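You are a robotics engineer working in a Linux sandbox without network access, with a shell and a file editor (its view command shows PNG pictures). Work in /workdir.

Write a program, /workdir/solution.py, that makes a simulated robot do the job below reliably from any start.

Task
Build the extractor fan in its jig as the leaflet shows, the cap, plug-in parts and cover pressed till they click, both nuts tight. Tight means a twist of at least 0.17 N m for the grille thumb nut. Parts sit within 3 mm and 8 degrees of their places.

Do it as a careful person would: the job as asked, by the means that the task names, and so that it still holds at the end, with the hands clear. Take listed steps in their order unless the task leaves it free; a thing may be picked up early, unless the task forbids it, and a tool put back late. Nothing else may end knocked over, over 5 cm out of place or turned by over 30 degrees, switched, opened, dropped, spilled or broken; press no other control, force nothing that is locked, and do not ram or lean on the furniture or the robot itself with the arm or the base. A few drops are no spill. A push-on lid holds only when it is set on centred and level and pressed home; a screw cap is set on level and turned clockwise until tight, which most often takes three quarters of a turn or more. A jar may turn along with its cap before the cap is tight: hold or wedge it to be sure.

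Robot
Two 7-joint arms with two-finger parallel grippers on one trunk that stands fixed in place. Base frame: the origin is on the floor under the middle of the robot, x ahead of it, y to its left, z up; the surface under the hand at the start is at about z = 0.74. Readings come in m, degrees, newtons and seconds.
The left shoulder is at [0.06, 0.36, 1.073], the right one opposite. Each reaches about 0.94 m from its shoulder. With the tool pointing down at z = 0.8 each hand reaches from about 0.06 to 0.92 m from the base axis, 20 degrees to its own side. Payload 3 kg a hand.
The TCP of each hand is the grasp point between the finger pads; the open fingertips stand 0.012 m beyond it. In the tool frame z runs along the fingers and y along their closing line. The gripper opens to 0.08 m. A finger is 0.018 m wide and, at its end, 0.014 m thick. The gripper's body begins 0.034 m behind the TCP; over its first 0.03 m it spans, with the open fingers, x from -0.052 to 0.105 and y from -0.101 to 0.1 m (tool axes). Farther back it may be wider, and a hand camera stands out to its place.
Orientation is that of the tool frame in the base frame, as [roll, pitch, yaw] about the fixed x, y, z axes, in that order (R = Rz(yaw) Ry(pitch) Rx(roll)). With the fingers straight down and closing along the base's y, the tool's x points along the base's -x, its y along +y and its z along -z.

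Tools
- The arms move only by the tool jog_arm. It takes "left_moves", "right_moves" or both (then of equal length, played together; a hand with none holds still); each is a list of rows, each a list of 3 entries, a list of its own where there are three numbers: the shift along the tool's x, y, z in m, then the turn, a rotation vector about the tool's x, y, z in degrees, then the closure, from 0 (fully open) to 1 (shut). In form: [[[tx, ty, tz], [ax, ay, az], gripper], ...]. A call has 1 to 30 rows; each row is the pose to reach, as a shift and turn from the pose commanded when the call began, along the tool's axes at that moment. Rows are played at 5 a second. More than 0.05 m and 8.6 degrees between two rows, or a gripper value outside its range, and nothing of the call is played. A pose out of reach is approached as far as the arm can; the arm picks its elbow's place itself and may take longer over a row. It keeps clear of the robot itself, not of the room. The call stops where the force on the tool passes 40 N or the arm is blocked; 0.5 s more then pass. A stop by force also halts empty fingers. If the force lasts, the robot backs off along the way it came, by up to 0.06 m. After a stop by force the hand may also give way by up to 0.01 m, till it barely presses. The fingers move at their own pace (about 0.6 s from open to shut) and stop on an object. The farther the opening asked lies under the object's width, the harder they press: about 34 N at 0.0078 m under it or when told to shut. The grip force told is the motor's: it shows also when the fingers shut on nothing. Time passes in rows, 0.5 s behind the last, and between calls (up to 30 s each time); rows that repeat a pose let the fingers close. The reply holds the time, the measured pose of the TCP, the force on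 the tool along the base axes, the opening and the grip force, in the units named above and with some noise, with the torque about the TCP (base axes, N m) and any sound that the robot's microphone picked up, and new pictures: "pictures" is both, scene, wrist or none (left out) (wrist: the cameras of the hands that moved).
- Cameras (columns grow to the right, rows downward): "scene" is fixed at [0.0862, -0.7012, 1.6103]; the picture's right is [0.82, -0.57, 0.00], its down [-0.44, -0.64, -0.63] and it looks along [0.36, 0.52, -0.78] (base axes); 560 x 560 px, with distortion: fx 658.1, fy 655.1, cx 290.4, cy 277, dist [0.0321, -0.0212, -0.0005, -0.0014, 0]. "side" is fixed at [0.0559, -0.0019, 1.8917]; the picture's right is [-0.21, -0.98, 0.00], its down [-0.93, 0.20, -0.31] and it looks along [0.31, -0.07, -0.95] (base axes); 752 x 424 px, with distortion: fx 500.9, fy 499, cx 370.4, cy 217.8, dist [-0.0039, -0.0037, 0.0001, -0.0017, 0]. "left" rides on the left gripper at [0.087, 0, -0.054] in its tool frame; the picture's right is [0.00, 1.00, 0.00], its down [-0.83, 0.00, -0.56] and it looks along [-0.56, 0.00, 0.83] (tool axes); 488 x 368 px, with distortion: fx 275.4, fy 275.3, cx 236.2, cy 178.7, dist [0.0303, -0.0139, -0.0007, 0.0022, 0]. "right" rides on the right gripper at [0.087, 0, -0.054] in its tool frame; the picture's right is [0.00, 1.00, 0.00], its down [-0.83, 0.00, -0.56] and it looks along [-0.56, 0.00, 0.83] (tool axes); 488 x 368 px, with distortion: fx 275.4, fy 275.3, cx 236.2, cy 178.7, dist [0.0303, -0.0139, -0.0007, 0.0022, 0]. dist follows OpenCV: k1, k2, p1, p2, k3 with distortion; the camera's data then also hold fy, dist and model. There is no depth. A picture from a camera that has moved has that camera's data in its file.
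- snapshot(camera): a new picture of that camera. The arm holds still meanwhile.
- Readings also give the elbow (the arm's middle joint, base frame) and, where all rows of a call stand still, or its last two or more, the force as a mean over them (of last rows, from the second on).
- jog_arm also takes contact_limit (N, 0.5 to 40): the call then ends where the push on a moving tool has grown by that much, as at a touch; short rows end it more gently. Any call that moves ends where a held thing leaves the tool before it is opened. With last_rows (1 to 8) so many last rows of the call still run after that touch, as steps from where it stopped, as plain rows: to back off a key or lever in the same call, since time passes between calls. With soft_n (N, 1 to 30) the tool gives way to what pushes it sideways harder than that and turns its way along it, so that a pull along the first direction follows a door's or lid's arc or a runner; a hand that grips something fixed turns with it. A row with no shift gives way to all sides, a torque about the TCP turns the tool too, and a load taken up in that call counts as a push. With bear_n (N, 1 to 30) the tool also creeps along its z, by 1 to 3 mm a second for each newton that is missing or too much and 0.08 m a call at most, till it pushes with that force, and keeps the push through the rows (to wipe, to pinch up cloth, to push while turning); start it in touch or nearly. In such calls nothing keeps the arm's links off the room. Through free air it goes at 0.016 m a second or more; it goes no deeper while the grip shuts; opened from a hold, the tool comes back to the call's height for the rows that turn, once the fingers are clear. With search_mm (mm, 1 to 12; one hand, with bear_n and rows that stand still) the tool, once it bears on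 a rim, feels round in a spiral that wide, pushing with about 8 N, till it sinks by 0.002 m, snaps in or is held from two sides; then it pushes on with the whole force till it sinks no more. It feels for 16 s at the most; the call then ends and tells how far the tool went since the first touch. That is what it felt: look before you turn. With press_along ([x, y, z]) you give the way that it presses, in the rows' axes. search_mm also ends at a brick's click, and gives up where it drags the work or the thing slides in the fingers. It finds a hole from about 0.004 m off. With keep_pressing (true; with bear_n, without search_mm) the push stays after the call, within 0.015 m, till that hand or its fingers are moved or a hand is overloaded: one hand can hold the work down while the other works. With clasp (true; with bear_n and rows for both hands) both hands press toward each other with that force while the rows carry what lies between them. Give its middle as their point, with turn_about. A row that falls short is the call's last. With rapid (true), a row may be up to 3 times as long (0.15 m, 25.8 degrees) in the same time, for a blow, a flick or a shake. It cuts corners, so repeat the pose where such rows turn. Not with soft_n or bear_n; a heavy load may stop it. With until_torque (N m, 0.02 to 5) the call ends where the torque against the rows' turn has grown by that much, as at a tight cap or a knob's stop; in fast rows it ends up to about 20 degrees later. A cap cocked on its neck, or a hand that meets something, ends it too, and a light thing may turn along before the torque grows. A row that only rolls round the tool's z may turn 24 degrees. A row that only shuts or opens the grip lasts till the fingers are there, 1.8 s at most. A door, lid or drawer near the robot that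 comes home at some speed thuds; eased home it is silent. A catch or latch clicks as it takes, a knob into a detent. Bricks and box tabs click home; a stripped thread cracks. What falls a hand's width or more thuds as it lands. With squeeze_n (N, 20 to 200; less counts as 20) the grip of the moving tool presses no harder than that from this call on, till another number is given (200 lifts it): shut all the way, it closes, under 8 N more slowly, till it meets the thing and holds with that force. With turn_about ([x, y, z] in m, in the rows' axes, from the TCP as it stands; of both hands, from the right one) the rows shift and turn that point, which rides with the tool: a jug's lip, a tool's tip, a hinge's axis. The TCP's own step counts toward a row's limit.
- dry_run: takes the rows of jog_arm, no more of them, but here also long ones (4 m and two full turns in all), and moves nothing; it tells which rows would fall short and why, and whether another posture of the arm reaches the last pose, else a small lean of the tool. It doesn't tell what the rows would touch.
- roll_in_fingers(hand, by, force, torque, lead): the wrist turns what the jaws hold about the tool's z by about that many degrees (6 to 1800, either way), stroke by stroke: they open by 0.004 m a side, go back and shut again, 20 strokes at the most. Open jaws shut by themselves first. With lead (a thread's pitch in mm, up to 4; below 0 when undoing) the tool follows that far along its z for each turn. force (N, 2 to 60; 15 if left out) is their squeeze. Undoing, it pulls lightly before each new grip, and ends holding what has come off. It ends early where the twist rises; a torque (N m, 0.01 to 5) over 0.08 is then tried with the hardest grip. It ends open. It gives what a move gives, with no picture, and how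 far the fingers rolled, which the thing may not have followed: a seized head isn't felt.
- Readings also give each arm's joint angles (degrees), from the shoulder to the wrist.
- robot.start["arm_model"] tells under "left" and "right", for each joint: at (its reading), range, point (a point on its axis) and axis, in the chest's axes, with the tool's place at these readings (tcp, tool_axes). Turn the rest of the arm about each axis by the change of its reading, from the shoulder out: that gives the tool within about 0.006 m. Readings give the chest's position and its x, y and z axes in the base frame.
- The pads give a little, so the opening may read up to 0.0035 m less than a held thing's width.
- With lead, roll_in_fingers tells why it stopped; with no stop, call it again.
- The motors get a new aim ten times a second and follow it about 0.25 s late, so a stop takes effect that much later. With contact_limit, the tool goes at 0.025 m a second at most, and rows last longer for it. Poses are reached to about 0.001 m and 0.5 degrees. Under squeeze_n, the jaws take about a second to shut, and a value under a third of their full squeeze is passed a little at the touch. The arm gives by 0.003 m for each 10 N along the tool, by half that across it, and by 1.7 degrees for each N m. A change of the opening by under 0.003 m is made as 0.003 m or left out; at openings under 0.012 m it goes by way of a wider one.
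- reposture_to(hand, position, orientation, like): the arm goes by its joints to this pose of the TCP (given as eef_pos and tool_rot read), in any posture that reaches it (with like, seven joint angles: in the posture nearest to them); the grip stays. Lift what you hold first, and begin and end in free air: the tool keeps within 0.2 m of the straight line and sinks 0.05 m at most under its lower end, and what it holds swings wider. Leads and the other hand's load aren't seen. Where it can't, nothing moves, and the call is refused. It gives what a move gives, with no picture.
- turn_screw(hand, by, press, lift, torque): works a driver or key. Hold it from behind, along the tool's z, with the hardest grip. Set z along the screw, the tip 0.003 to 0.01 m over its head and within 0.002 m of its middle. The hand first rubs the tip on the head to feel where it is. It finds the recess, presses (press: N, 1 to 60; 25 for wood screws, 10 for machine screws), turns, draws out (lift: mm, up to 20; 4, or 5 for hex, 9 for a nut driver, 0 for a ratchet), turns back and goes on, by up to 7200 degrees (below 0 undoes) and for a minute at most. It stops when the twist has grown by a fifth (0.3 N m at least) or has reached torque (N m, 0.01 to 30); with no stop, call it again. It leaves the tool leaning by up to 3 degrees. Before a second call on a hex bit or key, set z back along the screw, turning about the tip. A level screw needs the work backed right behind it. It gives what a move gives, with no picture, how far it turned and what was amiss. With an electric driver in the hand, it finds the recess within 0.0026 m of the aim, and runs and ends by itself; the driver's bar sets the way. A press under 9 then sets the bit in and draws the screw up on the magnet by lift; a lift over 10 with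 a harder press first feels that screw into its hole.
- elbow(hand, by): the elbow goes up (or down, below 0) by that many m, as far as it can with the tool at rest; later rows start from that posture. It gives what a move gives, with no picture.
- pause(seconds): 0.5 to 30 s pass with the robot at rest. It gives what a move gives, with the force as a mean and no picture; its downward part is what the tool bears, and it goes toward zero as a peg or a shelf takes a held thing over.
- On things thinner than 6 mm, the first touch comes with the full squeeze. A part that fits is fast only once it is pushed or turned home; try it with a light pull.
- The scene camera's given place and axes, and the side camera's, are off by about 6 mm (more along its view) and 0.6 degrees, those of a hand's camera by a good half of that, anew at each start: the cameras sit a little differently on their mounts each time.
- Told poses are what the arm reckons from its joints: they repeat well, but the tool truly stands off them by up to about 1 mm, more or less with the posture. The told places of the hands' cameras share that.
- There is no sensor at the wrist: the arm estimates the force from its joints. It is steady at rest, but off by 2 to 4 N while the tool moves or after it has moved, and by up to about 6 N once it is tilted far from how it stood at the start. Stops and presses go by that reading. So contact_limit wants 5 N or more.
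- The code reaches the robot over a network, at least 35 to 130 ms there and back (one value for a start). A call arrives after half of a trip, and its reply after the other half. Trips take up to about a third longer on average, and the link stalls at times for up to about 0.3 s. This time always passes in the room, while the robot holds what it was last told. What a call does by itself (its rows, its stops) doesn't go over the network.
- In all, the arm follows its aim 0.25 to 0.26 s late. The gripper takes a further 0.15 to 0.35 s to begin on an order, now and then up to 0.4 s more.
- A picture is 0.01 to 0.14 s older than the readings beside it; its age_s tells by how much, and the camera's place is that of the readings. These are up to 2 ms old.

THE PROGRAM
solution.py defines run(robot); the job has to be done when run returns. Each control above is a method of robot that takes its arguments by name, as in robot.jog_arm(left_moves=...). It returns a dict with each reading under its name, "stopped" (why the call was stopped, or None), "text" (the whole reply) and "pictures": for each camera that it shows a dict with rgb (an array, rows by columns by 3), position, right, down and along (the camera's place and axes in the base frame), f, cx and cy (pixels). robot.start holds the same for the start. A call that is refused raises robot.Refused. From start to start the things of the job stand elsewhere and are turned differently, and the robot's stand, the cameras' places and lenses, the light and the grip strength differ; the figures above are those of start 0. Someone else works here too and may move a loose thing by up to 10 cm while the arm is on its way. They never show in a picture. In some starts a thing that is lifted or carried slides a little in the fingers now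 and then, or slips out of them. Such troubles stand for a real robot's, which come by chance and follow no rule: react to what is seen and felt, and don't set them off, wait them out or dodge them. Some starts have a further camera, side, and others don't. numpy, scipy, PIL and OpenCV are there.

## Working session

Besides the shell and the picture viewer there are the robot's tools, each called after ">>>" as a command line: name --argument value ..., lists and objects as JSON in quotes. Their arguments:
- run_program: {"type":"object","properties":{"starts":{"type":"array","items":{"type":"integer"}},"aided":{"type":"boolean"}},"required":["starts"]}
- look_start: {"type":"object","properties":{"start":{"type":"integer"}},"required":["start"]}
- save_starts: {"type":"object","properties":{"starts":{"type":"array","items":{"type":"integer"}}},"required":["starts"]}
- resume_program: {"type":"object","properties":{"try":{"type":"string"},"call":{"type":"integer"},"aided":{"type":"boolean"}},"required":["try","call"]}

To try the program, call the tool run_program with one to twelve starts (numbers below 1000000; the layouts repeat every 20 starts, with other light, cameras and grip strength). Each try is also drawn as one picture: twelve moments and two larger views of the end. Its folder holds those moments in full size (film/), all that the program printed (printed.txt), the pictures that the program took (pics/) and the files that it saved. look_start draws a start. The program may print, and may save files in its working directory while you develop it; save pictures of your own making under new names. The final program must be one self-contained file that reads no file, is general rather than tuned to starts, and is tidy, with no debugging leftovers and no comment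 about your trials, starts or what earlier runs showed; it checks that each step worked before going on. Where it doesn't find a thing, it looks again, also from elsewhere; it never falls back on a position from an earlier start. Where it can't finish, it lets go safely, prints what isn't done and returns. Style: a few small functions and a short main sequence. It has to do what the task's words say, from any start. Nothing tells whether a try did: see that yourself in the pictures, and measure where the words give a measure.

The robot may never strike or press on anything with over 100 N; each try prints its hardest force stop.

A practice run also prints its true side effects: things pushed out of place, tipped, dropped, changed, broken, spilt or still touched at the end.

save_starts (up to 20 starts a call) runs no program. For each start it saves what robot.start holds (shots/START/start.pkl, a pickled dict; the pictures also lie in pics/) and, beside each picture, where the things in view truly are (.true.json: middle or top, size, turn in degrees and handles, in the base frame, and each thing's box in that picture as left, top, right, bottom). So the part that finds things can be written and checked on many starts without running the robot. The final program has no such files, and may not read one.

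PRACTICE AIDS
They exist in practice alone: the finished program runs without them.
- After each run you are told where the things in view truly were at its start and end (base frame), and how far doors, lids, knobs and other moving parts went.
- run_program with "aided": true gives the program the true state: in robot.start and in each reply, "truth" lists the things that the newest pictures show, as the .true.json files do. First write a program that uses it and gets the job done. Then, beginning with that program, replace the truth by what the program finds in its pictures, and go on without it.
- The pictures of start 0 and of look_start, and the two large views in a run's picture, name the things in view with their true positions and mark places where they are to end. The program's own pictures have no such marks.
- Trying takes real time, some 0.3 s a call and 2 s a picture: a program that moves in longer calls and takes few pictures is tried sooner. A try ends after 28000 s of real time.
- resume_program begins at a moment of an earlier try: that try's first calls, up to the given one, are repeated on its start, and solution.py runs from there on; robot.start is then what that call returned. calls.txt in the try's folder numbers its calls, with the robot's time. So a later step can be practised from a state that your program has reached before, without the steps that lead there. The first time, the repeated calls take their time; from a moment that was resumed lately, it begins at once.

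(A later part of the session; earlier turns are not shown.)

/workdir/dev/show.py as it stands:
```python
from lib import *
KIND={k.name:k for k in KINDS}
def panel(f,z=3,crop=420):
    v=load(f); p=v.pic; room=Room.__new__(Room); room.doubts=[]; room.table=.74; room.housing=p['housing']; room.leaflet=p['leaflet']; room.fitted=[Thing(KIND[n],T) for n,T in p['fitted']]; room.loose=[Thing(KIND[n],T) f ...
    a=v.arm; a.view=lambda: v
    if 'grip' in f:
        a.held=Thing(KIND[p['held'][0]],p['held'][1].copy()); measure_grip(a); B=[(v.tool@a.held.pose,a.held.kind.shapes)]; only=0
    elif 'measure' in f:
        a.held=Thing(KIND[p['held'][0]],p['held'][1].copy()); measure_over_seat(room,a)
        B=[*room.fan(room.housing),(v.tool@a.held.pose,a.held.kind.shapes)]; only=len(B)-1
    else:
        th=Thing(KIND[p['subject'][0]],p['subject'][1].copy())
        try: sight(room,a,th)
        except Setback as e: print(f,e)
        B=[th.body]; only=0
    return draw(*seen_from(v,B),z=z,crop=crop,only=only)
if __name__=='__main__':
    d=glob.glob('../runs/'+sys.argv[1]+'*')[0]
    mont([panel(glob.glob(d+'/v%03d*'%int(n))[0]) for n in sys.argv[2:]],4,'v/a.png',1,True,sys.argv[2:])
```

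```bash
cd /workdir; ls runs | tail -5; ls runs/027*; ls runs/027/* | head -30; cat dev/crop.py dev/d17.py dev/d14.py dev/base.py | head -150
```

```text
027_start123
027_start124
027_start125
027_start126
027_start127
runs/027_start120:
calls.txt
film
film.png
log.txt
pics
printed.txt
solution.py
v001_look_over.pkl
v002_look_over.pkl
v003_look_over.pkl
v004_look_over.pkl
v005_look_over.pkl
v006_look_over.pkl
v007_look_over.pkl
v008_look_over.pkl
v009_look_over.pkl
v010_look_over.pkl
v011_look_over.pkl
v012_look_over.pkl
v013_look_round_housing.pkl
v014_look_round_housing.pkl
v015_look_round_housing.pkl
v016_look_round_housing.pkl
v017_look_round_housing.pkl
v018_look_round_housing.pkl
v019_look_round_housing.pkl
v020_look_round_housing.pkl
v021_look_round_housing.pkl
v022_look_round_housing.pkl
v023_look_round_housing.pkl
v024_look_round_housing.pkl
v025_sight.pkl
v026_measure_grip.pkl
v027_set_in.pkl
v028_look_over.pkl
v029_look_over.pkl
v030_look_over.pkl
v031_look_over.pkl
v032_look_over.pkl
v033_look_over.pkl
v034_look_over.pkl
v035_look_over.pkl
v036_look_over.pkl
v037_look_over.pkl
v038_look_over.pkl
v039_look_over.pkl
v040_sight.pkl
v041_measure_grip.pkl
v042_measure_over_seat.pkl
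v043_sight.pkl
v044_measure_grip.pkl
v045_measure_over_seat.pkl
v046_sight.pkl
v047_measure_grip.pkl
v048_set_in.pkl
v049_look_over.pkl
v050_look_over.pkl
v051_look_over.pkl
v052_look_over.pkl
v053_look_over.pkl
v054_look_over.pkl
v055_look_over.pkl
v056_look_over.pkl
v057_look_over.pkl
v058_look_over.pkl
v059_look_over.pkl
v060_look_over.pkl
v061_sight.pkl
v062_look_over.pkl
v063_look_over.pkl
v064_look_over.pkl
v065_look_over.pkl
v066_look_over.pkl
v067_look_over.pkl
v068_look_over.pkl
v069_look_over.pkl
v070_look_over.pkl
v071_look_over.pkl
v072_look_over.pkl
v073_look_over.pkl
v074_sight.pkl
v075_measure_grip.pkl
v076_measure_over_seat.pkl
v077_sight.pkl
v078_measure_grip.pkl
v079_sight.pkl
v080_sight.pkl
v081_measure_grip.pkl
v082_sight.pkl
v083_measure_grip.pkl
v084_measure_over_seat.pkl
v085_sight.pkl
v086_measure_grip.pkl
v087_sight.pkl
v088_measure_grip.pkl
v089_sight.pkl
v090_measure_grip.pkl
v091_set_in.pkl
v092_look_over.pkl
v093_look_over.pkl
v094_look_over.pkl
v095_look_over.pkl
v096_look_over.pkl
v097_look_over.pkl
v098_look_over.pkl
v099_look_over.pkl
v100_look_over.pkl
v101_look_over.pkl
v102_look_over.pkl
v103_look_over.pkl
v104_sight.pkl
v105_measure_grip.pkl
v106_measure_over_seat.pkl
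v107_sight.pkl
v108_measure_grip.pkl
v109_sight.pkl
v110_measure_grip.pkl
v111_set_in.pkl
v112_look_over.pkl
v113_look_over.pkl
v114_look_over.pkl
v115_look_over.pkl
v116_look_over.pkl
v117_look_over.pkl
v118_look_over.pkl
v119_look_over.pkl
v120_look_over.pkl
v121_look_over.pkl
v122_look_over.pkl
v123_look_over.pkl
v124_sight.pkl
v125_sight.pkl
v126_measure_grip.pkl
v127_measure_over_seat.pkl
v128_sight.pkl
v129_measure_grip.pkl
v130_set_in.pkl
v131_look_over.pkl
v132_look_over.pkl
v133_look_over.pkl
v134_look_over.pkl
v135_look_over.pkl
v136_look_over.pkl
v137_look_over.pkl
v138_look_over.pkl
v139_look_over.pkl
v140_look_over.pkl
v141_look_over.pkl
v142_look_over.pkl
v143_sight.pkl
v144_sight.pkl
v145_measure_grip.pkl
v146_sight.pkl
v147_measure_grip.pkl
v148_sight.pkl
v149_measure_grip.pkl
v150_measure_over_seat.pkl
v151_sight.pkl
v152_measure_grip.pkl
v153_set_in.pkl
v154_look_over.pkl
v155_look_over.pkl
v156_look_over.pkl
v157_look_over.pkl
v158_look_over.pkl
v159_look_over.pkl
v160_look_over.pkl
v161_look_over.pkl
v162_look_over.pkl
v163_look_over.pkl
v164_look_over.pkl
v165_look_over.pkl
v166_sight.pkl
v167_measure_grip.pkl
v168_measure_over_seat.pkl
v169_sight.pkl
v170_measure_grip.pkl
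v171_sight.pkl
v172_measure_grip.pkl
v173_measure_over_seat.pkl
v174_sight.pkl
v175_measure_grip.pkl
v176_measure_over_seat.pkl
v177_sight.pkl
v178_measure_grip.pkl
v179_measure_over_seat.pkl
v180_sight.pkl
v181_measure_grip.pkl
v182_measure_over_seat.pkl
v183_sight.pkl
v184_measure_grip.pkl
v185_measure_over_seat.pkl

runs/027_start121:
calls.txt
film
film.png
log.txt
pics
printed.txt
solution.py
v001_look_over.pkl
v002_look_over.pkl
v003_look_over.pkl
v004_look_over.pkl
v005_look_over.pkl
v006_look_over.pkl
v007_look_over.pkl
v008_look_over.pkl
v009_look_over.pkl
v010_look_over.pkl
v011_look_over.pkl
v012_look_over.pkl
v013_look_round_housing.pkl
v014_look_round_housing.pkl
v015_look_round_housing.pkl
v016_look_round_housing.pkl
v017_look_round_housing.pkl
v018_look_round_housing.pkl
v019_look_round_housing.pkl
v020_look_round_housing.pkl
v021_look_round_housing.pkl
v022_look_round_housing.pkl
v023_look_round_housing.pkl
v024_look_round_housing.pkl
v025_sight.pkl
v026_measure_grip.pkl
v027_measure_over_seat.pkl
v028_sight.pkl
v029_measure_grip.pkl
v030_set_in.pkl
v031_look_over.pkl
v032_look_over.pkl
v033_look_over.pkl
v034_look_over.pkl
v035_look_over.pkl
v036_look_over.pkl
v037_look_over.pkl
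v038_look_over.pkl
v039_look_over.pkl
v040_look_over.pkl
v041_look_over.pkl
v042_look_over.pkl
v043_sight.pkl
v044_measure_grip.pkl
v045_measure_over_seat.pkl
v046_sight.pkl
v047_measure_grip.pkl
v048_set_in.pkl
v049_look_over.pkl
v050_look_over.pkl
v051_look_over.pkl
v052_look_over.pkl
v053_look_over.pkl
v054_look_over.pkl
v055_look_over.pkl
v056_look_over.pkl
v057_look_over.pkl
v058_look_over.pkl
v059_look_over.pkl
v060_look_over.pkl
v061_look_over.pkl
v062_look_over.pkl
v063_look_over.pkl
v064_look_over.pkl
v065_look_over.pkl
v066_look_over.pkl
v067_look_over.pkl
v068_look_over.pkl
v069_look_over.pkl
v070_look_over.pkl
v071_look_over.pkl
v072_look_over.pkl
v073_sight.pkl
v074_sight.pkl
v075_look_over.pkl
v076_look_over.pkl
v077_look_over.pkl
v078_look_over.pkl
v079_look_over.pkl
v080_look_over.pkl
v081_look_over.pkl
v082_look_over.pkl
v083_look_over.pkl
v084_look_over.pkl
v085_look_over.pkl
v086_look_over.pkl
v087_look_over.pkl
v088_look_over.pkl
v089_look_over.pkl
v090_look_over.pkl
v091_look_over.pkl
v092_look_over.pkl
v093_look_over.pkl
v094_look_over.pkl
v095_look_over.pkl
v096_look_over.pkl
v097_look_over.pkl
v098_look_over.pkl
v099_sight.pkl
v100_sight.pkl
v101_sight.pkl
v102_sight.pkl
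v103_look_over.pkl
v104_look_over.pkl
v105_look_over.pkl
v106_look_over.pkl
v107_look_over.pkl
v108_look_over.pkl
v109_look_over.pkl
v110_look_over.pkl
v111_look_over.pkl
v112_look_over.pkl
v113_look_over.pkl
v114_look_over.pkl
v115_sight.pkl
v116_measure_grip.pkl
v117_sight.pkl
v118_measure_grip.pkl
v119_measure_over_seat.pkl
v120_sight.pkl
v121_measure_grip.pkl
v122_sight.pkl
v123_measure_grip.pkl
v124_measure_over_seat.pkl
v125_sight.pkl
v126_measure_grip.pkl
v127_sight.pkl
v128_measure_grip.pkl
v129_measure_over_seat.pkl
v130_sight.pkl
v131_measure_grip.pkl
v132_set_in.pkl
v133_look_over.pkl
v134_look_over.pkl
v135_look_over.pkl
v136_look_over.pkl
v137_look_over.pkl
v138_look_over.pkl
v139_look_over.pkl
v140_look_over.pkl
v141_look_over.pkl
v142_look_over.pkl
v143_look_over.pkl
v144_look_over.pkl
v145_sight.pkl
v146_measure_grip.pkl
v147_measure_over_seat.pkl
v148_sight.pkl
v149_sight.pkl
v150_measure_grip.pkl
v151_sight.pkl
v152_measure_grip.pkl
v153_set_in.pkl
v154_look_over.pkl
v155_look_over.pkl
v156_look_over.pkl
v157_look_over.pkl
v158_look_over.pkl
v159_look_over.pkl
v160_look_over.pkl
v161_look_over.pkl
v162_look_over.pkl
v163_look_over.pkl
v164_look_over.pkl
v165_look_over.pkl
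v166_sight.pkl
v167_measure_grip.pkl
v168_measure_over_seat.pkl
v169_look_over.pkl
v170_look_over.pkl
v171_look_over.pkl
v172_look_over.pkl
v173_look_over.pkl
v174_look_over.pkl
v175_look_over.pkl
v176_look_over.pkl
v177_look_over.pkl
v178_look_over.pkl
v179_look_over.pkl
v180_look_over.pkl
v181_sight.pkl
v182_measure_grip.pkl
v183_set_in.pkl
v184_look_over.pkl
v185_look_over.pkl
v186_look_over.pkl
v187_look_over.pkl
v188_look_over.pkl
v189_look_over.pkl
v190_look_over.pkl
v191_look_over.pkl
v192_look_over.pkl
v193_look_over.pkl
v194_look_over.pkl
v195_look_over.pkl
v196_sight.pkl
v197_measure_grip.pkl
v198_measure_over_seat.pkl
v199_sight.pkl
v200_measure_grip.pkl
v201_measure_over_seat.pkl
v202_sight.pkl
v203_measure_grip.pkl
v204_measure_over_seat.pkl
v205_sight.pkl
v206_measure_grip.pkl
v207_sight.pkl
v208_measure_grip.pkl
v209_set_in.pkl
v210_look_over.pkl
v211_look_over.pkl
v212_look_over.pkl
v213_look_over.pkl
v214_look_over.pkl
v215_look_over.pkl
v216_look_over.pkl
v217_look_over.pkl
v218_look_over.pkl
v219_look_over.pkl
v220_look_over.pkl
v221_look_over.pkl
v222_sight.pkl
v223_measure_grip.pkl
v224_measure_over_seat.pkl
v225_sight.pkl
v226_measure_grip.pkl
v227_measure_over_seat.pkl

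runs/027_start122:
calls.txt
film
film.png
log.txt
pics
printed.txt
solution.py
v001_look_over.pkl
v002_look_over.pkl
v003_look_over.pkl
v004_look_over.pkl
v005_look_over.pkl
v006_look_over.pkl
v007_look_over.pkl
v008_look_over.pkl
v009_look_over.pkl
v010_look_over.pkl
v011_look_over.pkl
v012_look_over.pkl
v013_look_round_housing.pkl
v014_look_round_housing.pkl
v015_look_round_housing.pkl
v016_look_round_housing.pkl
v017_look_round_housing.pkl
v018_look_round_housing.pkl
v019_look_round_housing.pkl
v020_look_round_housing.pkl
v021_look_round_housing.pkl
v022_look_round_housing.pkl
v023_look_round_housing.pkl
v024_look_round_housing.pkl
v025_sight.pkl
v026_measure_grip.pkl
v027_set_in.pkl
v028_look_over.pkl
v029_look_over.pkl
v030_look_over.pkl
v031_look_over.pkl
v032_look_over.pkl
v033_look_over.pkl
v034_look_over.pkl
v035_look_over.pkl
v036_look_over.pkl
v037_look_over.pkl
v038_look_over.pkl
v039_look_over.pkl
v040_sight.pkl
v041_look_over.pkl
v042_look_over.pkl
v043_look_over.pkl
v044_look_over.pkl
v045_look_over.pkl
v046_look_over.pkl
v047_look_over.pkl
v048_look_over.pkl
v049_look_over.pkl
v050_look_over.pkl
v051_look_over.pkl
v052_look_over.pkl
v053_sight.pkl
v054_measure_grip.pkl
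v055_measure_over_seat.pkl
v056_sight.pkl
v057_measure_grip.pkl
v058_measure_over_seat.pkl
v059_measure_over_seat.pkl
v060_sight.pkl
v061_measure_grip.pkl
v062_set_in.pkl
v063_look_over.pkl
v064_look_over.pkl
v065_look_over.pkl
v066_look_over.pkl
v067_look_over.pkl
v068_look_over.pkl
v069_look_over.pkl
v070_look_over.pkl
v071_look_over.pkl
v072_look_over.pkl
v073_look_over.pkl
v074_look_over.pkl
v075_sight.pkl
v076_look_over.pkl
v077_look_over.pkl
v078_look_over.pkl
v079_look_over.pkl
v080_look_over.pkl
v081_look_over.pkl
v082_look_over.pkl
v083_look_over.pkl
v084_look_over.pkl
v085_look_over.pkl
v086_look_over.pkl
v087_look_over.pkl
v088_sight.pkl
v089_measure_grip.pkl
v090_measure_over_seat.pkl
v091_sight.pkl
v092_measure_grip.pkl
v093_sight.pkl
v094_measure_grip.pkl
v095_set_in.pkl
v096_look_over.pkl
v097_look_over.pkl
v098_look_over.pkl
v099_look_over.pkl
v100_look_over.pkl
v101_look_over.pkl
v102_look_over.pkl
v103_look_over.pkl
v104_look_over.pkl
v105_look_over.pkl
v106_look_over.pkl
v107_look_over.pkl
v108_sight.pkl
v109_measure_grip.pkl
v110_measure_over_seat.pkl
v111_measure_over_seat.pkl
v112_sight.pkl
v113_sight.pkl
v114_sight.pkl
v115_measure_grip.pkl
v116_sight.pkl
v117_measure_grip.pkl
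v118_set_in.pkl
v119_look_over.pkl
v120_look_over.pkl
v121_look_over.pkl
v122_look_over.pkl
v123_look_over.pkl
v124_look_over.pkl
v125_look_over.pkl
v126_look_over.pkl
v127_look_over.pkl
v128_look_over.pkl
v129_look_over.pkl
v130_look_over.pkl
v131_sight.pkl
v132_sight.pkl
v133_sight.pkl
v134_sight.pkl
v135_measure_grip.pkl
v136_sight.pkl
v137_measure_grip.pkl
v138_sight.pkl
v139_measure_grip.pkl
v140_measure_over_seat.pkl
v141_sight.pkl
v142_sight.pkl
v143_measure_grip.pkl
v144_sight.pkl
v145_sight.pkl
v146_sight.pkl
v147_measure_grip.pkl
v148_sight.pkl
v149_measure_grip.pkl
v150_measure_over_seat.pkl
v151_sight.pkl
v152_measure_grip.pkl
v153_sight.pkl
v154_measure_grip.pkl
v155_measure_over_seat.pkl
v156_sight.pkl
v157_measure_grip.pkl
v158_measure_over_seat.pkl
v159_look_over.pkl
v160_look_over.pkl
v161_look_over.pkl
v162_look_over.pkl
v163_look_over.pkl
v164_look_over.pkl
v165_look_over.pkl
v166_look_over.pkl
v167_look_over.pkl
v168_look_over.pkl
v169_look_over.pkl
v170_look_over.pkl
v171_sight.pkl
v172_measure_grip.pkl
v173_set_in.pkl
v174_look_over.pkl
v175_look_over.pkl
v176_look_over.pkl
v177_look_over.pkl
v178_look_over.pkl
v179_look_over.pkl
v180_look_over.pkl
v181_look_over.pkl
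v182_look_over.pkl
v183_look_over.pkl
v184_look_over.pkl
v185_look_over.pkl
v186_sight.pkl
v187_measure_grip.pkl
v188_measure_over_seat.pkl
v189_sight.pkl
v190_measure_grip.pkl
v191_sight.pkl
v192_measure_grip.pkl
v193_sight.pkl
v194_measure_grip.pkl
v195_measure_over_seat.pkl
v196_sight.pkl
v197_measure_grip.pkl
v198_measure_over_seat.pkl
v199_sight.pkl
v200_sight.pkl
v201_measure_grip.pkl
v202_sight.pkl
v203_measure_grip.pkl
v204_measure_over_seat.pkl

runs/027_start123:
calls.txt
film
film.png
log.txt
pics
printed.txt
solution.py
v001_look_over.pkl
v002_look_over.pkl
v003_look_over.pkl
v004_look_over.pkl
v005_look_over.pkl
v006_look_over.pkl
v007_look_over.pkl
v008_look_over.pkl
v009_look_over.pkl
v010_look_over.pkl
v011_look_over.pkl
v012_look_over.pkl
v013_look_round_housing.pkl
v014_look_round_housing.pkl
v015_look_round_housing.pkl
v016_look_round_housing.pkl
v017_look_round_housing.pkl
v018_look_round_housing.pkl
v019_look_round_housing.pkl
v020_look_round_housing.pkl
v021_look_round_housing.pkl
v022_look_round_housing.pkl
v023_look_round_housing.pkl
v024_look_round_housing.pkl
v025_sight.pkl
v026_measure_grip.pkl
v027_set_in.pkl
v028_look_over.pkl
v029_look_over.pkl
v030_look_over.pkl
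v031_look_over.pkl
v032_look_over.pkl
v033_look_over.pkl
v034_look_over.pkl
v035_look_over.pkl
v036_look_over.pkl
v037_look_over.pkl
v038_look_over.pkl
v039_look_over.pkl
v040_sight.pkl
v041_measure_grip.pkl
v042_measure_over_seat.pkl
v043_sight.pkl
v044_measure_grip.pkl
v045_sight.pkl
v046_measure_grip.pkl
v047_measure_over_seat.pkl
v048_sight.pkl
v049_measure_grip.pkl
v050_set_in.pkl
v051_look_over.pkl
v052_look_over.pkl
v053_look_over.pkl
v054_look_over.pkl
v055_look_over.pkl
v056_look_over.pkl
v057_look_over.pkl
v058_look_over.pkl
v059_look_over.pkl
v060_look_over.pkl
v061_look_over.pkl
v062_look_over.pkl
v063_sight.pkl
v064_measure_grip.pkl
v065_measure_over_seat.pkl
v066_look_over.pkl
v067_look_over.pkl
v068_look_over.pkl
v069_look_over.pkl
v070_look_over.pkl
v071_look_over.pkl
v072_look_over.pkl
v073_look_over.pkl
v074_look_over.pkl
v075_look_over.pkl
v076_look_over.pkl
v077_look_over.pkl
v078_look_over.pkl
v079_look_over.pkl
v080_look_over.pkl
v081_look_over.pkl
v082_look_over.pkl
v083_look_over.pkl
v084_look_over.pkl
v085_look_over.pkl
v086_look_over.pkl
v087_look_over.pkl
v088_look_over.pkl
v089_look_over.pkl
v090_look_over.pkl
v091_look_over.pkl
v092_look_over.pkl
v093_look_over.pkl
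v094_look_over.pkl
v095_look_over.pkl
v096_look_over.pkl
v097_look_over.pkl
v098_look_over.pkl
v099_look_over.pkl
v100_look_over.pkl
v101_look_over.pkl
v102_look_over.pkl
v103_look_over.pkl
v104_look_over.pkl
v105_look_over.pkl
v106_look_over.pkl
v107_look_over.pkl
v108_look_over.pkl
v109_look_over.pkl
v110_look_over.pkl
v111_look_over.pkl
v112_look_over.pkl
v113_look_over.pkl
v114_sight.pkl
v115_measure_grip.pkl
v116_sight.pkl
v117_measure_grip.pkl
v118_set_in.pkl
v119_look_over.pkl
v120_look_over.pkl
v121_look_over.pkl
v122_look_over.pkl
v123_look_over.pkl
v124_look_over.pkl
< truncated lines 781-1386 >
v231_look_over.pkl
v232_look_over.pkl
v233_look_over.pkl
v234_look_over.pkl
v235_look_over.pkl
v236_look_over.pkl
v237_look_over.pkl
v238_look_over.pkl
v239_sight.pkl
v240_measure_grip.pkl
v241_measure_over_seat.pkl
v242_sight.pkl
v243_measure_grip.pkl
v244_set_in.pkl
v245_look_over.pkl
v246_look_over.pkl
v247_look_over.pkl
v248_look_over.pkl
v249_look_over.pkl
v250_look_over.pkl
v251_look_over.pkl
v252_look_over.pkl
v253_look_over.pkl
v254_look_over.pkl
v255_look_over.pkl
v256_look_over.pkl
v257_sight.pkl
v258_measure_grip.pkl
v259_sight.pkl
v260_measure_grip.pkl
v261_sight.pkl
v262_measure_grip.pkl
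v263_sight.pkl
v264_measure_grip.pkl
v265_sight.pkl
v266_measure_grip.pkl
v267_sight.pkl
v268_measure_grip.pkl
v269_sight.pkl
v270_measure_grip.pkl
v271_sight.pkl
v272_measure_grip.pkl
v273_sight.pkl
v274_measure_grip.pkl
v275_measure_over_seat.pkl
v276_sight.pkl
v277_measure_grip.pkl
v278_measure_over_seat.pkl
v279_sight.pkl
v280_measure_grip.pkl
v281_measure_over_seat.pkl
v282_sight.pkl
v283_measure_grip.pkl
v284_measure_over_seat.pkl
v285_sight.pkl
v286_measure_grip.pkl
v287_measure_over_seat.pkl

runs/027_start126:
calls.txt
film
film.png
log.txt
pics
printed.txt
solution.py
v001_look_over.pkl
v002_look_over.pkl
v003_look_over.pkl
v004_look_over.pkl
v005_look_over.pkl
v006_look_over.pkl
v007_look_over.pkl
v008_look_over.pkl
v009_look_over.pkl
v010_look_over.pkl
v011_look_over.pkl
v012_look_over.pkl
v013_look_round_housing.pkl
v014_look_round_housing.pkl
v015_look_round_housing.pkl
v016_look_round_housing.pkl
v017_look_round_housing.pkl
v018_look_round_housing.pkl
v019_look_round_housing.pkl
v020_look_round_housing.pkl
v021_look_round_housing.pkl
v022_look_round_housing.pkl
v023_look_round_housing.pkl
v024_look_round_housing.pkl
v025_sight.pkl
v026_measure_grip.pkl
v027_set_in.pkl
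v028_look_over.pkl
v029_look_over.pkl
v030_look_over.pkl
v031_look_over.pkl
v032_look_over.pkl
v033_look_over.pkl
v034_look_over.pkl
v035_look_over.pkl
v036_look_over.pkl
v037_look_over.pkl
v038_look_over.pkl
v039_look_over.pkl
v040_sight.pkl
v041_measure_grip.pkl
v042_measure_over_seat.pkl
v043_sight.pkl
v044_measure_grip.pkl
v045_measure_over_seat.pkl
v046_sight.pkl
v047_measure_grip.pkl
v048_set_in.pkl
v049_look_over.pkl
v050_look_over.pkl
v051_look_over.pkl
v052_look_over.pkl
v053_look_over.pkl
v054_look_over.pkl
v055_look_over.pkl
v056_look_over.pkl
v057_look_over.pkl
v058_look_over.pkl
v059_look_over.pkl
v060_look_over.pkl
v061_sight.pkl
v062_measure_grip.pkl
v063_measure_over_seat.pkl
v064_sight.pkl
v065_sight.pkl
v066_measure_grip.pkl
v067_sight.pkl
v068_measure_grip.pkl
v069_sight.pkl
v070_measure_grip.pkl
v071_sight.pkl
v072_measure_grip.pkl
v073_measure_over_seat.pkl
v074_sight.pkl
v075_sight.pkl
v076_measure_grip.pkl
v077_sight.pkl
v078_measure_grip.pkl
v079_measure_over_seat.pkl
v080_sight.pkl
v081_sight.pkl
v082_sight.pkl
v083_measure_grip.pkl
v084_sight.pkl
v085_sight.pkl
v086_measure_grip.pkl
v087_sight.pkl
v088_measure_grip.pkl
v089_set_in.pkl
v090_look_over.pkl
v091_look_over.pkl
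v092_look_over.pkl
v093_look_over.pkl
v094_look_over.pkl
v095_look_over.pkl
v096_look_over.pkl
v097_look_over.pkl
v098_look_over.pkl
v099_look_over.pkl
v100_look_over.pkl
v101_look_over.pkl
v102_sight.pkl
v103_measure_grip.pkl
v104_measure_over_seat.pkl
v105_sight.pkl
v106_measure_grip.pkl
v107_set_in.pkl
v108_look_over.pkl
v109_look_over.pkl
v110_look_over.pkl
v111_look_over.pkl
v112_look_over.pkl
v113_look_over.pkl
v114_look_over.pkl
v115_look_over.pkl
v116_look_over.pkl
v117_look_over.pkl
v118_look_over.pkl
v119_look_over.pkl
v120_sight.pkl
v121_sight.pkl
v122_look_over.pkl
v123_look_over.pkl
v124_look_over.pkl
v125_look_over.pkl
v126_look_over.pkl
v127_look_over.pkl
v128_look_over.pkl
v129_look_over.pkl
v130_look_over.pkl
v131_look_over.pkl
v132_look_over.pkl
v133_look_over.pkl
v134_sight.pkl
v135_look_over.pkl
v136_look_over.pkl
v137_look_over.pkl
v138_look_over.pkl
v139_look_over.pkl
v140_look_over.pkl
v141_look_over.pkl
v142_look_over.pkl
v143_look_over.pkl
v144_look_over.pkl
v145_look_over.pkl
v146_look_over.pkl
v147_sight.pkl
v148_sight.pkl
v149_look_over.pkl
v150_look_over.pkl
v151_look_over.pkl
v152_look_over.pkl
v153_look_over.pkl
v154_look_over.pkl
v155_look_over.pkl
v156_look_over.pkl
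v157_look_over.pkl
v158_look_over.pkl
v159_look_over.pkl
v160_look_over.pkl
v161_sight.pkl
v162_sight.pkl
v163_look_over.pkl
v164_look_over.pkl
v165_look_over.pkl
v166_look_over.pkl
v167_look_over.pkl
v168_look_over.pkl
v169_look_over.pkl
v170_look_over.pkl
v171_look_over.pkl
v172_look_over.pkl
v173_look_over.pkl
v174_look_over.pkl
v175_sight.pkl
v176_measure_grip.pkl
v177_sight.pkl
v178_sight.pkl
v179_measure_grip.pkl
v180_sight.pkl
v181_measure_grip.pkl
v182_sight.pkl
v183_measure_grip.pkl
v184_sight.pkl
v185_measure_grip.pkl
v186_measure_over_seat.pkl
v187_sight.pkl
v188_measure_grip.pkl
v189_set_in.pkl
v190_look_over.pkl
v191_look_over.pkl
v192_look_over.pkl
v193_look_over.pkl
v194_look_over.pkl
v195_look_over.pkl
v196_look_over.pkl
v197_look_over.pkl
v198_look_over.pkl
v199_look_over.pkl
v200_look_over.pkl
v201_look_over.pkl
v202_sight.pkl
v203_measure_grip.pkl
v204_measure_over_seat.pkl
v205_sight.pkl
v206_measure_grip.pkl
v207_measure_over_seat.pkl
v208_sight.pkl
v209_measure_grip.pkl
v210_measure_over_seat.pkl
v211_sight.pkl
v212_measure_grip.pkl
v213_set_in.pkl
v214_look_over.pkl
v215_look_over.pkl
v216_look_over.pkl
v217_look_over.pkl
v218_look_over.pkl
v219_look_over.pkl
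v220_look_over.pkl
v221_look_over.pkl
v222_look_over.pkl
v223_look_over.pkl
v224_look_over.pkl
v225_look_over.pkl
v226_sight.pkl
v227_measure_grip.pkl
v228_measure_over_seat.pkl
v229_sight.pkl
v230_measure_grip.pkl
v231_set_in.pkl
v232_look_over.pkl
v233_look_over.pkl
v234_look_over.pkl
v235_look_over.pkl
v236_look_over.pkl
v237_look_over.pkl
v238_look_over.pkl
v239_look_over.pkl
v240_look_over.pkl
v241_look_over.pkl
v242_look_over.pkl
v243_look_over.pkl
v244_sight.pkl
v245_measure_grip.pkl
v246_measure_over_seat.pkl
v247_sight.pkl
v248_measure_grip.pkl
v249_measure_over_seat.pkl

runs/027_start127:
calls.txt
film
film.png
log.txt
pics
printed.txt
solution.py
v001_look_over.pkl
v002_look_over.pkl
v003_look_over.pkl
v004_look_over.pkl
v005_look_over.pkl
v006_look_over.pkl
v007_look_over.pkl
v008_look_over.pkl
v009_look_over.pkl
v010_look_over.pkl
v011_look_over.pkl
v012_look_over.pkl
v013_look_round_housing.pkl
v014_look_round_housing.pkl
v015_look_round_housing.pkl
v016_look_round_housing.pkl
v017_look_round_housing.pkl
v018_look_round_housing.pkl
v019_look_round_housing.pkl
v020_look_round_housing.pkl
v021_look_round_housing.pkl
v022_look_round_housing.pkl
v023_look_round_housing.pkl
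v024_look_round_housing.pkl
v025_sight.pkl
v026_measure_grip.pkl
v027_set_in.pkl
v028_look_over.pkl
v029_look_over.pkl
v030_look_over.pkl
v031_look_over.pkl
v032_look_over.pkl
v033_look_over.pkl
v034_look_over.pkl
v035_look_over.pkl
v036_look_over.pkl
v037_look_over.pkl
v038_look_over.pkl
v039_look_over.pkl
v040_sight.pkl
v041_measure_grip.pkl
v042_measure_over_seat.pkl
v043_sight.pkl
v044_measure_grip.pkl
v045_set_in.pkl
v046_look_over.pkl
v047_look_over.pkl
v048_look_over.pkl
v049_look_over.pkl
v050_look_over.pkl
v051_look_over.pkl
v052_look_over.pkl
v053_look_over.pkl
v054_look_over.pkl
v055_look_over.pkl
v056_look_over.pkl
v057_look_over.pkl
v058_sight.pkl
v059_measure_grip.pkl
v060_measure_over_seat.pkl
v061_sight.pkl
v062_measure_grip.pkl
v063_set_in.pkl
v064_look_over.pkl
v065_look_over.pkl
v066_look_over.pkl
v067_look_over.pkl
v068_look_over.pkl
v069_look_over.pkl
v070_look_over.pkl
v071_look_over.pkl
v072_look_over.pkl
v073_look_over.pkl
v074_look_over.pkl
v075_look_over.pkl
v076_sight.pkl
v077_measure_grip.pkl
v078_measure_over_seat.pkl
v079_sight.pkl
v080_measure_grip.pkl
v081_sight.pkl
v082_measure_grip.pkl
v083_set_in.pkl
v084_look_over.pkl
v085_look_over.pkl
v086_look_over.pkl
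v087_look_over.pkl
v088_look_over.pkl
v089_look_over.pkl
v090_look_over.pkl
v091_look_over.pkl
v092_look_over.pkl
v093_look_over.pkl
v094_look_over.pkl
v095_look_over.pkl
v096_sight.pkl
v097_measure_grip.pkl
v098_measure_over_seat.pkl
v099_sight.pkl
v100_sight.pkl
v101_measure_grip.pkl
v102_sight.pkl
v103_measure_grip.pkl
v104_measure_over_seat.pkl
v105_sight.pkl
v106_measure_grip.pkl
v107_sight.pkl
v108_measure_grip.pkl
v109_measure_over_seat.pkl
v110_sight.pkl
v111_measure_grip.pkl
v112_set_in.pkl
v113_look_over.pkl
v114_look_over.pkl
v115_look_over.pkl
v116_look_over.pkl
v117_look_over.pkl
v118_look_over.pkl
v119_look_over.pkl
v120_look_over.pkl
v121_look_over.pkl
v122_look_over.pkl
v123_look_over.pkl
v124_look_over.pkl
v125_look_over.pkl
v126_look_over.pkl
v127_look_over.pkl
v128_look_over.pkl
v129_look_over.pkl
v130_look_over.pkl
v131_look_over.pkl
v132_look_over.pkl
v133_look_over.pkl
v134_look_over.pkl
v135_look_over.pkl
v136_look_over.pkl
v137_sight.pkl
v138_look_over.pkl
v139_look_over.pkl
v140_look_over.pkl
v141_look_over.pkl
v142_look_over.pkl
v143_look_over.pkl
v144_look_over.pkl
v145_look_over.pkl
v146_look_over.pkl
v147_look_over.pkl
v148_look_over.pkl
v149_look_over.pkl
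v150_look_over.pkl
v151_look_over.pkl
v152_look_over.pkl
v153_look_over.pkl
v154_look_over.pkl
v155_look_over.pkl
v156_look_over.pkl
v157_look_over.pkl
v158_look_over.pkl
v159_look_over.pkl
v160_look_over.pkl
v161_look_over.pkl
v162_look_over.pkl
v163_look_over.pkl
v164_look_over.pkl
v165_look_over.pkl
v166_look_over.pkl
v167_look_over.pkl
v168_look_over.pkl
v169_look_over.pkl
v170_look_over.pkl
v171_look_over.pkl
v172_look_over.pkl
v173_look_over.pkl
v174_sight.pkl
v175_measure_grip.pkl
v176_measure_over_seat.pkl
v177_sight.pkl
v178_measure_grip.pkl
v179_measure_over_seat.pkl
v180_sight.pkl
v181_measure_grip.pkl
v182_measure_over_seat.pkl
v183_sight.pkl
v184_measure_grip.pkl
v185_measure_over_seat.pkl
v186_sight.pkl
v187_measure_grip.pkl
v188_measure_over_seat.pkl
v189_sight.pkl
v190_measure_grip.pkl
v191_measure_over_seat.pkl
from show import *
def crop(run,n,size=110,z=3):
    v=load(glob.glob('../runs/%s/v%03d*'%(run,int(n)))[0]); p=v.pic
    n,T=p['subject'] if 'sight' in v.name else (p['held'][0],v.tool@p['held'][1])
    c=v.pixels(Thing(KIND[n],T).middle)
    return cv2.resize(cv2.getRectSubPix((255*(p['rgb']/255.)**.7).astype('u1'),(size,size),tuple(map(float,c))),None,fx=z,fy=z,interpolation=cv2.INTER_CUBIC)
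if __name__=='__main__':
    size=int(sys.argv[1]); A=[a.split(':') for a in sys.argv[2:]]
    mont([crop(glob.glob('../runs/%s*%s'%(a[0],a[1]))[0][8:],a[2],size,300/size) for a in A],6,'v/a.png',1,True,[':'.join(a[1:]) for a in A])
from show import *
A=[a.split(':') for a in sys.argv[1:]]
mont([panel(glob.glob('../runs/%s*%s/v%03d*'%(a[0],a[1],int(a[2])))[0],z=4,crop=400) for a in A],4,'v/a.png',1,True,[':'.join(a[1:]) for a in A])
from show import *
import multiprocessing as mp, lib
cv2.setNumThreads(1)
G=sight.__globals__
def one(f):
    v=load(f); p=v.pic; room=Room.__new__(Room); room.doubts=[]; room.table=.74; room.housing=p['housing']; room.leaflet=p['leaflet']; room.fitted=[Thing(KIND[n],T) for n,T in p['fitted']]
    a=v.arm; a.view=lambda: v
    th=Thing(KIND[p['subject'][0]],p['subject'][1].copy()); th.pose=resting(th.kind,th.pose,th.middle,.74).pose; up0=th.pose[2,2]
    H=[];L=[]
    fo=G['best_fit']
    def spy(sc,*a):
        x,h=fo(sc,*a); H.append(h); B=sc(x)[0][1][0][0]; L.append(likeness(Thing(th.kind,v.camera@B),[v],[F])); return x,h
    F=room.features(v,th); G['best_fit']=spy
    try: sight(room,a,th); ok=True
    except Setback: ok=False
    G['best_fit']=fo
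    c=[t for t in p['truth'] or [] if t['name']==tname(th.kind)]
    t=min(c,key=lambda t:norm(th.middle-t['centre'])) if c else None
    err=norm((th.middle-t['centre'])[:2])*1e3 if t else -1
    return dict(f=f[8:26],kind=th.kind.name,ok=ok,err=err,H=np.array(H),L=np.array(L),up0=up0,up=th.pose[2,2],tilt=t and t['tilt'],let=lettering(v,th) if th.kind.lettered and abs(pitch_of(v.tool)+30*(abs(th.pose[2,2])<.5))<3 else -1)
if __name__=='__main__':
    fs=[f for a in sys.argv[1:] for f in sorted(glob.glob('../runs/%s*/v*sight.pkl'%a))]
    with mp.Pool(2) as p: R=p.map(one,fs)
    pickle.dump(R,open('v/sights.pkl','wb'))
    for r in R:
        S=r['H']+np.maximum(r['L'],.15)/2
        flip=r['kind'] in ('motor','shaft cap','capacitor','thumb nut')
        margin=S[:-2].max()-S[-2:].max() if flip else 1
        if not r['ok'] or r['err']>3 or S.max()<.85 or abs(r['up']-r['up0'])>.5 or margin<.05 or '31/v202' in r['f']: print(r['f'],r['kind'],r['ok'],'err %.1f'%r['err'],r['H'],r['L'],'up %.0f>%.0f'%(r['up0'],r['up']),r['tilt'],'margin %.2f'%margin)
    print(len(R),np.sort([r['let'] for r in R if r['let']>=0 and r['ok']]).round(1))
import numpy as np, cv2, pickle
from scipy.spatial.transform import Rotation as Rot

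DOWN = np.diag([-1.0, 1.0, -1.0])
def Rz(d): return Rot.from_euler('z', d, degrees=True).as_matrix()
def Ry(d): return Rot.from_euler('y', d, degrees=True).as_matrix()
def Rx(d): return Rot.from_euler('x', d, degrees=True).as_matrix()
CAM_P = np.array([0.087, 0, -0.054])

class Arm:
    def __init__(s, robot, side):
        s.robot, s.side, s.r = robot, side, robot.start
        s.grip = float(np.clip(1 - s.width / 0.08, 0, 1))
        if s.r[side + '_finger_force'] > 5: s.grip = 1.0
        s.sync()
    def sync(s):
        s.cp, s.cR = s.p, s.R
    @property
    def p(s): return np.array(s.r[s.side + '_eef_pos'])
    @property
    def R(s): return Rot.from_euler('xyz', s.r[s.side + '_tool_rot'], degrees=True).as_matrix()
    @property
    def width(s): return s.r[s.side + '_width']
    @property
    def force(s): return np.array(s.r[s.side + '_ft_force'])
    def rows(s, p, R, step=0.045, turn=8.0, hold=0):
        d = s.cR.T @ (np.asarray(p) - s.cp)
        w = Rot.from_matrix(s.cR.T @ R).as_rotvec(degrees=True)
        n = max(1, int(np.ceil(max(np.linalg.norm(d) / step, np.linalg.norm(w) / turn))))
        return [[(d * min(1, k / n)).tolist(), (w * min(1, k / n)).tolist(), s.grip] for k in range(1, n + 1 + hold)]
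    def jog(s, rows, **kw):
        s.r = s.robot.jog_arm(**{s.side + '_moves': rows}, **kw)
        if s.r['stopped'] or 'bear_n' in kw or 'soft_n' in kw: s.sync()
        else:
            s.cp = s.cp + s.cR @ np.array(rows[-1][0]); s.cR = s.cR @ Rot.from_rotvec(rows[-1][1], degrees=True).as_matrix()
        return s.r
    def go(s, p=None, R=None, grip=None, step=0.045, turn=8.0, hold=0, **kw):
        p = s.cp if p is None else np.asarray(p, float); R = s.cR if R is None else R
        if grip is not None: s.grip = grip
        while True:
            rows = s.rows(p, R, step, turn, hold)
            s.jog(rows[:30], **kw)
            pass
            if len(rows) <= 30 or s.r['stopped']: return s.r
    def snap(s, name=None):
        r = s.robot.snapshot(camera=s.side)
        pic = r['pictures'][s.side]
        if name:
            pic = dict(pic, tcp=s.p, R=s.R, width=s.width, side=s.side)
            pickle.dump(pic, open(name + '.pkl', 'wb'))
        return picls: cannot access 'runs/027/*': No such file or directory
```

```bash
cd /workdir; cat dev/show.py; for s in 120 121 122 123 124 125 126 127; do echo == $s; grep -E "(SIGHT|DROP|FETCHED|SETBACK).*(shaft cap)" runs/027_start$s/log.txt | cut -c1-200; done
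```

```text
from lib import *
KIND={k.name:k for k in KINDS}
def panel(f,z=3,crop=420):
    v=load(f); p=v.pic; room=Room.__new__(Room); room.doubts=[]; room.table=.74; room.housing=p['housing']; room.leaflet=p['leaflet']; room.fitted=[Thing(KIND[n],T) for n,T in p['fitted']]; room.loose=[Thing(KIND[n],T) for n,T in p['loose']]
    a=v.arm; a.view=lambda: v
    if 'grip' in f:
        a.held=Thing(KIND[p['held'][0]],p['held'][1].copy()); measure_grip(a); B=[(v.tool@a.held.pose,a.held.kind.shapes)]; only=0
    elif 'measure' in f:
        a.held=Thing(KIND[p['held'][0]],p['held'][1].copy()); measure_over_seat(room,a)
        B=[*room.fan(room.housing),(v.tool@a.held.pose,a.held.kind.shapes)]; only=len(B)-1
    else:
        th=Thing(KIND[p['subject'][0]],p['subject'][1].copy())
        try: sight(room,a,th)
        except Setback as e: print(f,e)
        B=[th.body]; only=0
    return draw(*seen_from(v,B),z=z,crop=crop,only=only)
if __name__=='__main__':
    d=glob.glob('../runs/'+sys.argv[1]+'*')[0]
    mont([panel(glob.glob(d+'/v%03d*'%int(n))[0]) for n in sys.argv[2:]],4,'v/a.png',1,True,sys.argv[2:])
== 120
 312.4 SIGHT v046 shaft cap like [0.85 0.84] hits [1. 1. 1. 1.] up 1 moved [-1.08 -0.43] err [-0.2 -0.6  0.2] yaw 57.0 tilt 0
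 317.5 FETCHED shaft cap err [-0.1 -0.6  0.2] yaw 57.0 tilt 0
 321.1 DROP shaft cap from 75 [([0.273, 0.265, 0.747], 0)]
 414.4 SIGHT v061 shaft cap like [-0.16 -0.16] hits [0. 0. 0. 0. 0. 0.] up 1 moved [0. 0.] err [-74.2 -23.3   0.2] yaw 33.0 tilt 0
 414.4 SETBACK Setback the shaft cap is not where it was
 505.4 SIGHT v074 shaft cap like [0.77 0.78] hits [0.98 0.98 0.96 0.98] up 1 moved [-1.27 -0.39] err [-0.8 -1.   0.2] yaw 33.0 tilt 0
 510.7 FETCHED shaft cap err [0.  0.2 0.2] yaw 33.0 tilt 0
== 121
 301.8 SIGHT v046 shaft cap like [0.81 0.83] hits [1.   1.   0.87 0.83] up 1 moved [ 0.42 -0.61] err [-0.5 -1.  -0. ] yaw -22.0 tilt 0
 306.9 FETCHED shaft cap err [-1.9 -0.5 -0. ] yaw -22.0 tilt 0
 310.3 DROP shaft cap from 60 [([0.589, 0.075, 0.748], 171)]
 373.0 SETBACK Setback no hand gets at the shaft cap
 472.3 SIGHT v073 shaft cap like [0.33 0.39 0.48 0.45] hits [0.22 0.35 0.44 0.64 0.66 0.59] up 0 moved [ 5.32 -1.57] err [-185.8 -311.6    1.9] yaw -37.0 tilt 171
 478.2 SIGHT v074 shaft cap like [0.32 0.5  0.4  0.48] hits [0.15 0.2  0.38 0.3  0.26 0.31] up 0 moved [0. 0.] err [-185.8 -311.6    1.9] yaw -37.0 tilt 171
 478.2 SETBACK Setback the shaft cap is not where it was
 542.4 SETBACK Setback no hand gets at the shaft cap
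 644.3 SIGHT v099 shaft cap like [0.49 0.5  0.57 0.58] hits [0.37 0.35 0.46 0.64 0.62 0.6 ] up 0 moved [-3.04 -1.57] err [-194.3 -311.6    1.9] yaw -37.0 tilt 171
 659.5 SIGHT v100 shaft cap like [0.43 0.44 0.55 0.54] hits [0.16 0.33 0.4  0.56 0.6  0.58] up -0 moved [ 6.68 -2.09] err [-187.6 -313.7    1.9] yaw -37.0 tilt 171
 675.2 SIGHT v101 shaft cap like [0.44 0.45 0.52 0.5 ] hits [0.32 0.43 0.4  0.57 0.59 0.59] up -0 moved [-0.    2.85] err [-187.6 -310.8    1.9] yaw -37.0 tilt 171
 679.8 SIGHT v102 shaft cap like [0.54 0.56 0.54 0.55] hits [0.38 0.38 0.43 0.45 0.36 0.4 ] up -0 moved [0. 0.] err [-187.6 -310.8    1.9] yaw -37.0 tilt 171
 679.8 SETBACK Setback the shaft cap is not where it was
 749.1 SETBACK Setback no hand gets at the shaft cap
== 122
 426.0 SIGHT v060 shaft cap like [0.91 0.89] hits [1. 1. 1. 1.] up 1 moved [ 0.62 -0.83] err [-0.1 -0.1  1.1] yaw -164.0 tilt 0
 431.1 FETCHED shaft cap err [1.5 0.7 1.1] yaw -164.0 tilt 0
 434.9 DROP shaft cap from 51 [([0.719, 0.02, 0.75], 90)]
 523.4 SIGHT v075 shaft cap like [0.6  0.6  0.61 0.62] hits [0.45 0.45 0.5  0.55 0.61 0.68] up -0 moved [-4.3  -2.61] err [-2.1 -0.   1. ] yaw 175.0 tilt 90
 523.4 SETBACK Setback no hand gets at the shaft cap
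 612.3 SIGHT v088 shaft cap like [0.41 0.42 0.5  0.4 ] hits [0.53 0.48 0.48 0.49 0.37 0.48] up 1 moved [ 4.11 -1.75] err [-270.4 -351.4   -1.9] yaw 175.0 tilt 90
 617.4 FETCHED shaft cap err [-270.1 -351.8   -1.9] yaw 175.0 tilt 90
 640.4 SETBACK Stuck the shaft cap stands far too high
== 123
 334.3 SIGHT v048 shaft cap like [0.81 0.82] hits [0.92 0.92 0.76 0.72] up 1 moved [ 0.61 -0.03] err [ 0.4 -0.4 -0.2] yaw 42.0 tilt 0
 339.3 FETCHED shaft cap err [-0.2  0.3 -0.2] yaw 42.0 tilt 0
 343.0 DROP shaft cap from 103 [([0.626, 0.247, 0.75], 90)]
 424.4 SIGHT v063 shaft cap like [0.81 0.82] hits [0.62 0.62 0.51 0.57] up 1 moved [ 2.19 -0.38] err [ 3.9 -1.  -3.2] yaw -130.0 tilt 90
 429.3 FETCHED shaft cap err [ 7.9 -0.4 -3.2] yaw -130.0 tilt 90
 461.3 SETBACK Setback the shaft cap is not in its place
 519.2 SETBACK Setback the shaft cap was not found
 595.0 SETBACK Setback the shaft cap was not found
 665.8 SETBACK Setback the shaft cap was not found
 738.6 SETBACK Setback the shaft cap was not found
== 124
 218.0 SIGHT v031 shaft cap like [0.75 0.76] hits [0.84 0.84 0.74 0.76] up 1 moved [-0.05 -0.55] err [ 0.7  0.5 -0.1] yaw -159.0 tilt 0
 223.3 FETCHED shaft cap err [ 0.7 -0.  -0.1] yaw -159.0 tilt 0
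 226.9 DROP shaft cap from 50 [([0.619, 0.288, 0.747], 0)]
 297.7 SIGHT v046 shaft cap like [0.75 0.77] hits [0.87 0.89 0.78 0.78] up 1 moved [-1.44 -0.27] err [ 0.8  0.2 -0.1] yaw -159.0 tilt 0
 302.9 FETCHED shaft cap err [ 0.1 -0.4 -0.1] yaw -159.0 tilt 0
== 125
 318.0 SIGHT v046 shaft cap like [0.77 0.78] hits [0.8  0.8  0.7  0.74] up 1 moved [-0.04  0.27] err [ 0.4 -0.4  0.1] yaw 167.0 tilt 0
 323.2 FETCHED shaft cap err [-0.4 -0.3  0.1] yaw 167.0 tilt 0
 327.4 DROP shaft cap from 74 []
 406.9 SIGHT v061 shaft cap like [0.54 0.54 0.58 0.55] hits [0.47 0.47 0.47 0.48 0.43 0.45] up 1 moved [-1.19 -0.23] 
 502.2 SIGHT v075 shaft cap like [0.84 0.86] hits [0.76 0.8  1.   1.  ] up -1 moved [-0.99 -0.54] err [ 0.8 -0.3  0.1] yaw -167.0 tilt 180
 504.7 SIGHT v076 shaft cap like [0.56 0.47 0.64 0.45] hits [0.71 0.69 0.53 0.5  0.55 0.47] up -1 moved [-0.16 -0.19] err [ 0.7 -0.5  0.1] yaw -167.0 tilt 180
 510.1 SETBACK Setback the fingers missed the shaft cap
 588.8 SIGHT v089 shaft cap like [0.45 0.45 0.44 0.46] hits [0.51 0.44 0.49 0.54 0.69 0.69] up 1 moved [ 2.24 -0.32] err [4.3 0.5 0.1] yaw -167.0 tilt 180
 593.9 FETCHED shaft cap err [-3.8 -1.   0.1] yaw -167.0 tilt 180
 686.7 SETBACK Setback the shaft cap would not go in
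 780.2 SIGHT v106 shaft cap like [0.87 0.88] hits [0.75 0.75 1.   1.  ] up -1 moved [ 0.39 -1.08] 
 785.3 SIGHT v107 shaft cap like [0.81 0.81] hits [1.   0.98 0.66 0.7 ] up -1 moved [-0.12 -0.26] 
 807.8 SIGHT v109 shaft cap like [0.85 0.85] hits [1.   0.98 0.98 0.98] up -0 moved [0.69 1.81] err [ 0.1 -1.9 -0. ] yaw 0.0 tilt 85
 832.7 SIGHT v111 shaft cap like [0.68 0.7 ] hits [0.84 0.84 0.7  0.78] up 1 moved [-0.14 -0.2 ] err [ 0.3 -0.6  0.1] yaw -87.0 tilt 0
 837.6 FETCHED shaft cap err [-0.1  0.4  0.1] yaw -87.0 tilt 0
== 126
 306.2 SIGHT v046 shaft cap like [0.92 0.89] hits [1.   1.   0.98 0.98] up 1 moved [-0.01  0.59] err [ 0.2 -1.2  0.1] yaw -91.0 tilt 0
 311.1 FETCHED shaft cap err [ 0.1 -0.2  0.1] yaw -91.0 tilt 0
 314.9 DROP shaft cap from 51 [([0.415, 0.173, 0.747], 0)]
 412.7 SIGHT v061 shaft cap like [0.92 0.9 ] hits [1.   1.   1.   0.98] up 1 moved [0.27 1.08] err [-0.2 -0.9  0.1] yaw -91.0 tilt 0
 417.7 FETCHED shaft cap err [-1.1 -0.   0.1] yaw -91.0 tilt 0
== 127
 428.7 SIGHT v061 shaft cap like [0.88 0.86] hits [1. 1. 1. 1.] up 1 moved [ 0.23 -1.05] err [ 0.2 -0.1 -0. ] yaw -171.0 tilt 0
 433.7 FETCHED shaft cap err [ 0.7 -0.1 -0. ] yaw -171.0 tilt 0
 437.1 DROP shaft cap from 53 [([0.303, 0.219, 0.747], 0)]
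 528.9 SIGHT v076 shaft cap like [0.91 0.89] hits [1. 1. 1. 1.] up 1 moved [-0.38 -0.72] err [ 0.6 -0.6 -0. ] yaw -171.0 tilt 0
 534.0 FETCHED shaft cap err [ 1.2  0.3 -0. ] yaw -171.0 tilt 0
```

```bash
cd /workdir/dev; export OMP_NUM_THREADS=1; python crop.py 110 027:121:73 027:121:99 027:122:75 027:122:88 027:123:63 027:123:64 027:125:61 027:125:75 027:125:76 027:125:89 027:125:106 027:125:107 027:125:109 027:125:111 027:123:48 027:124:31 027:120:46 027:127:61
```

```text
(no output)
```

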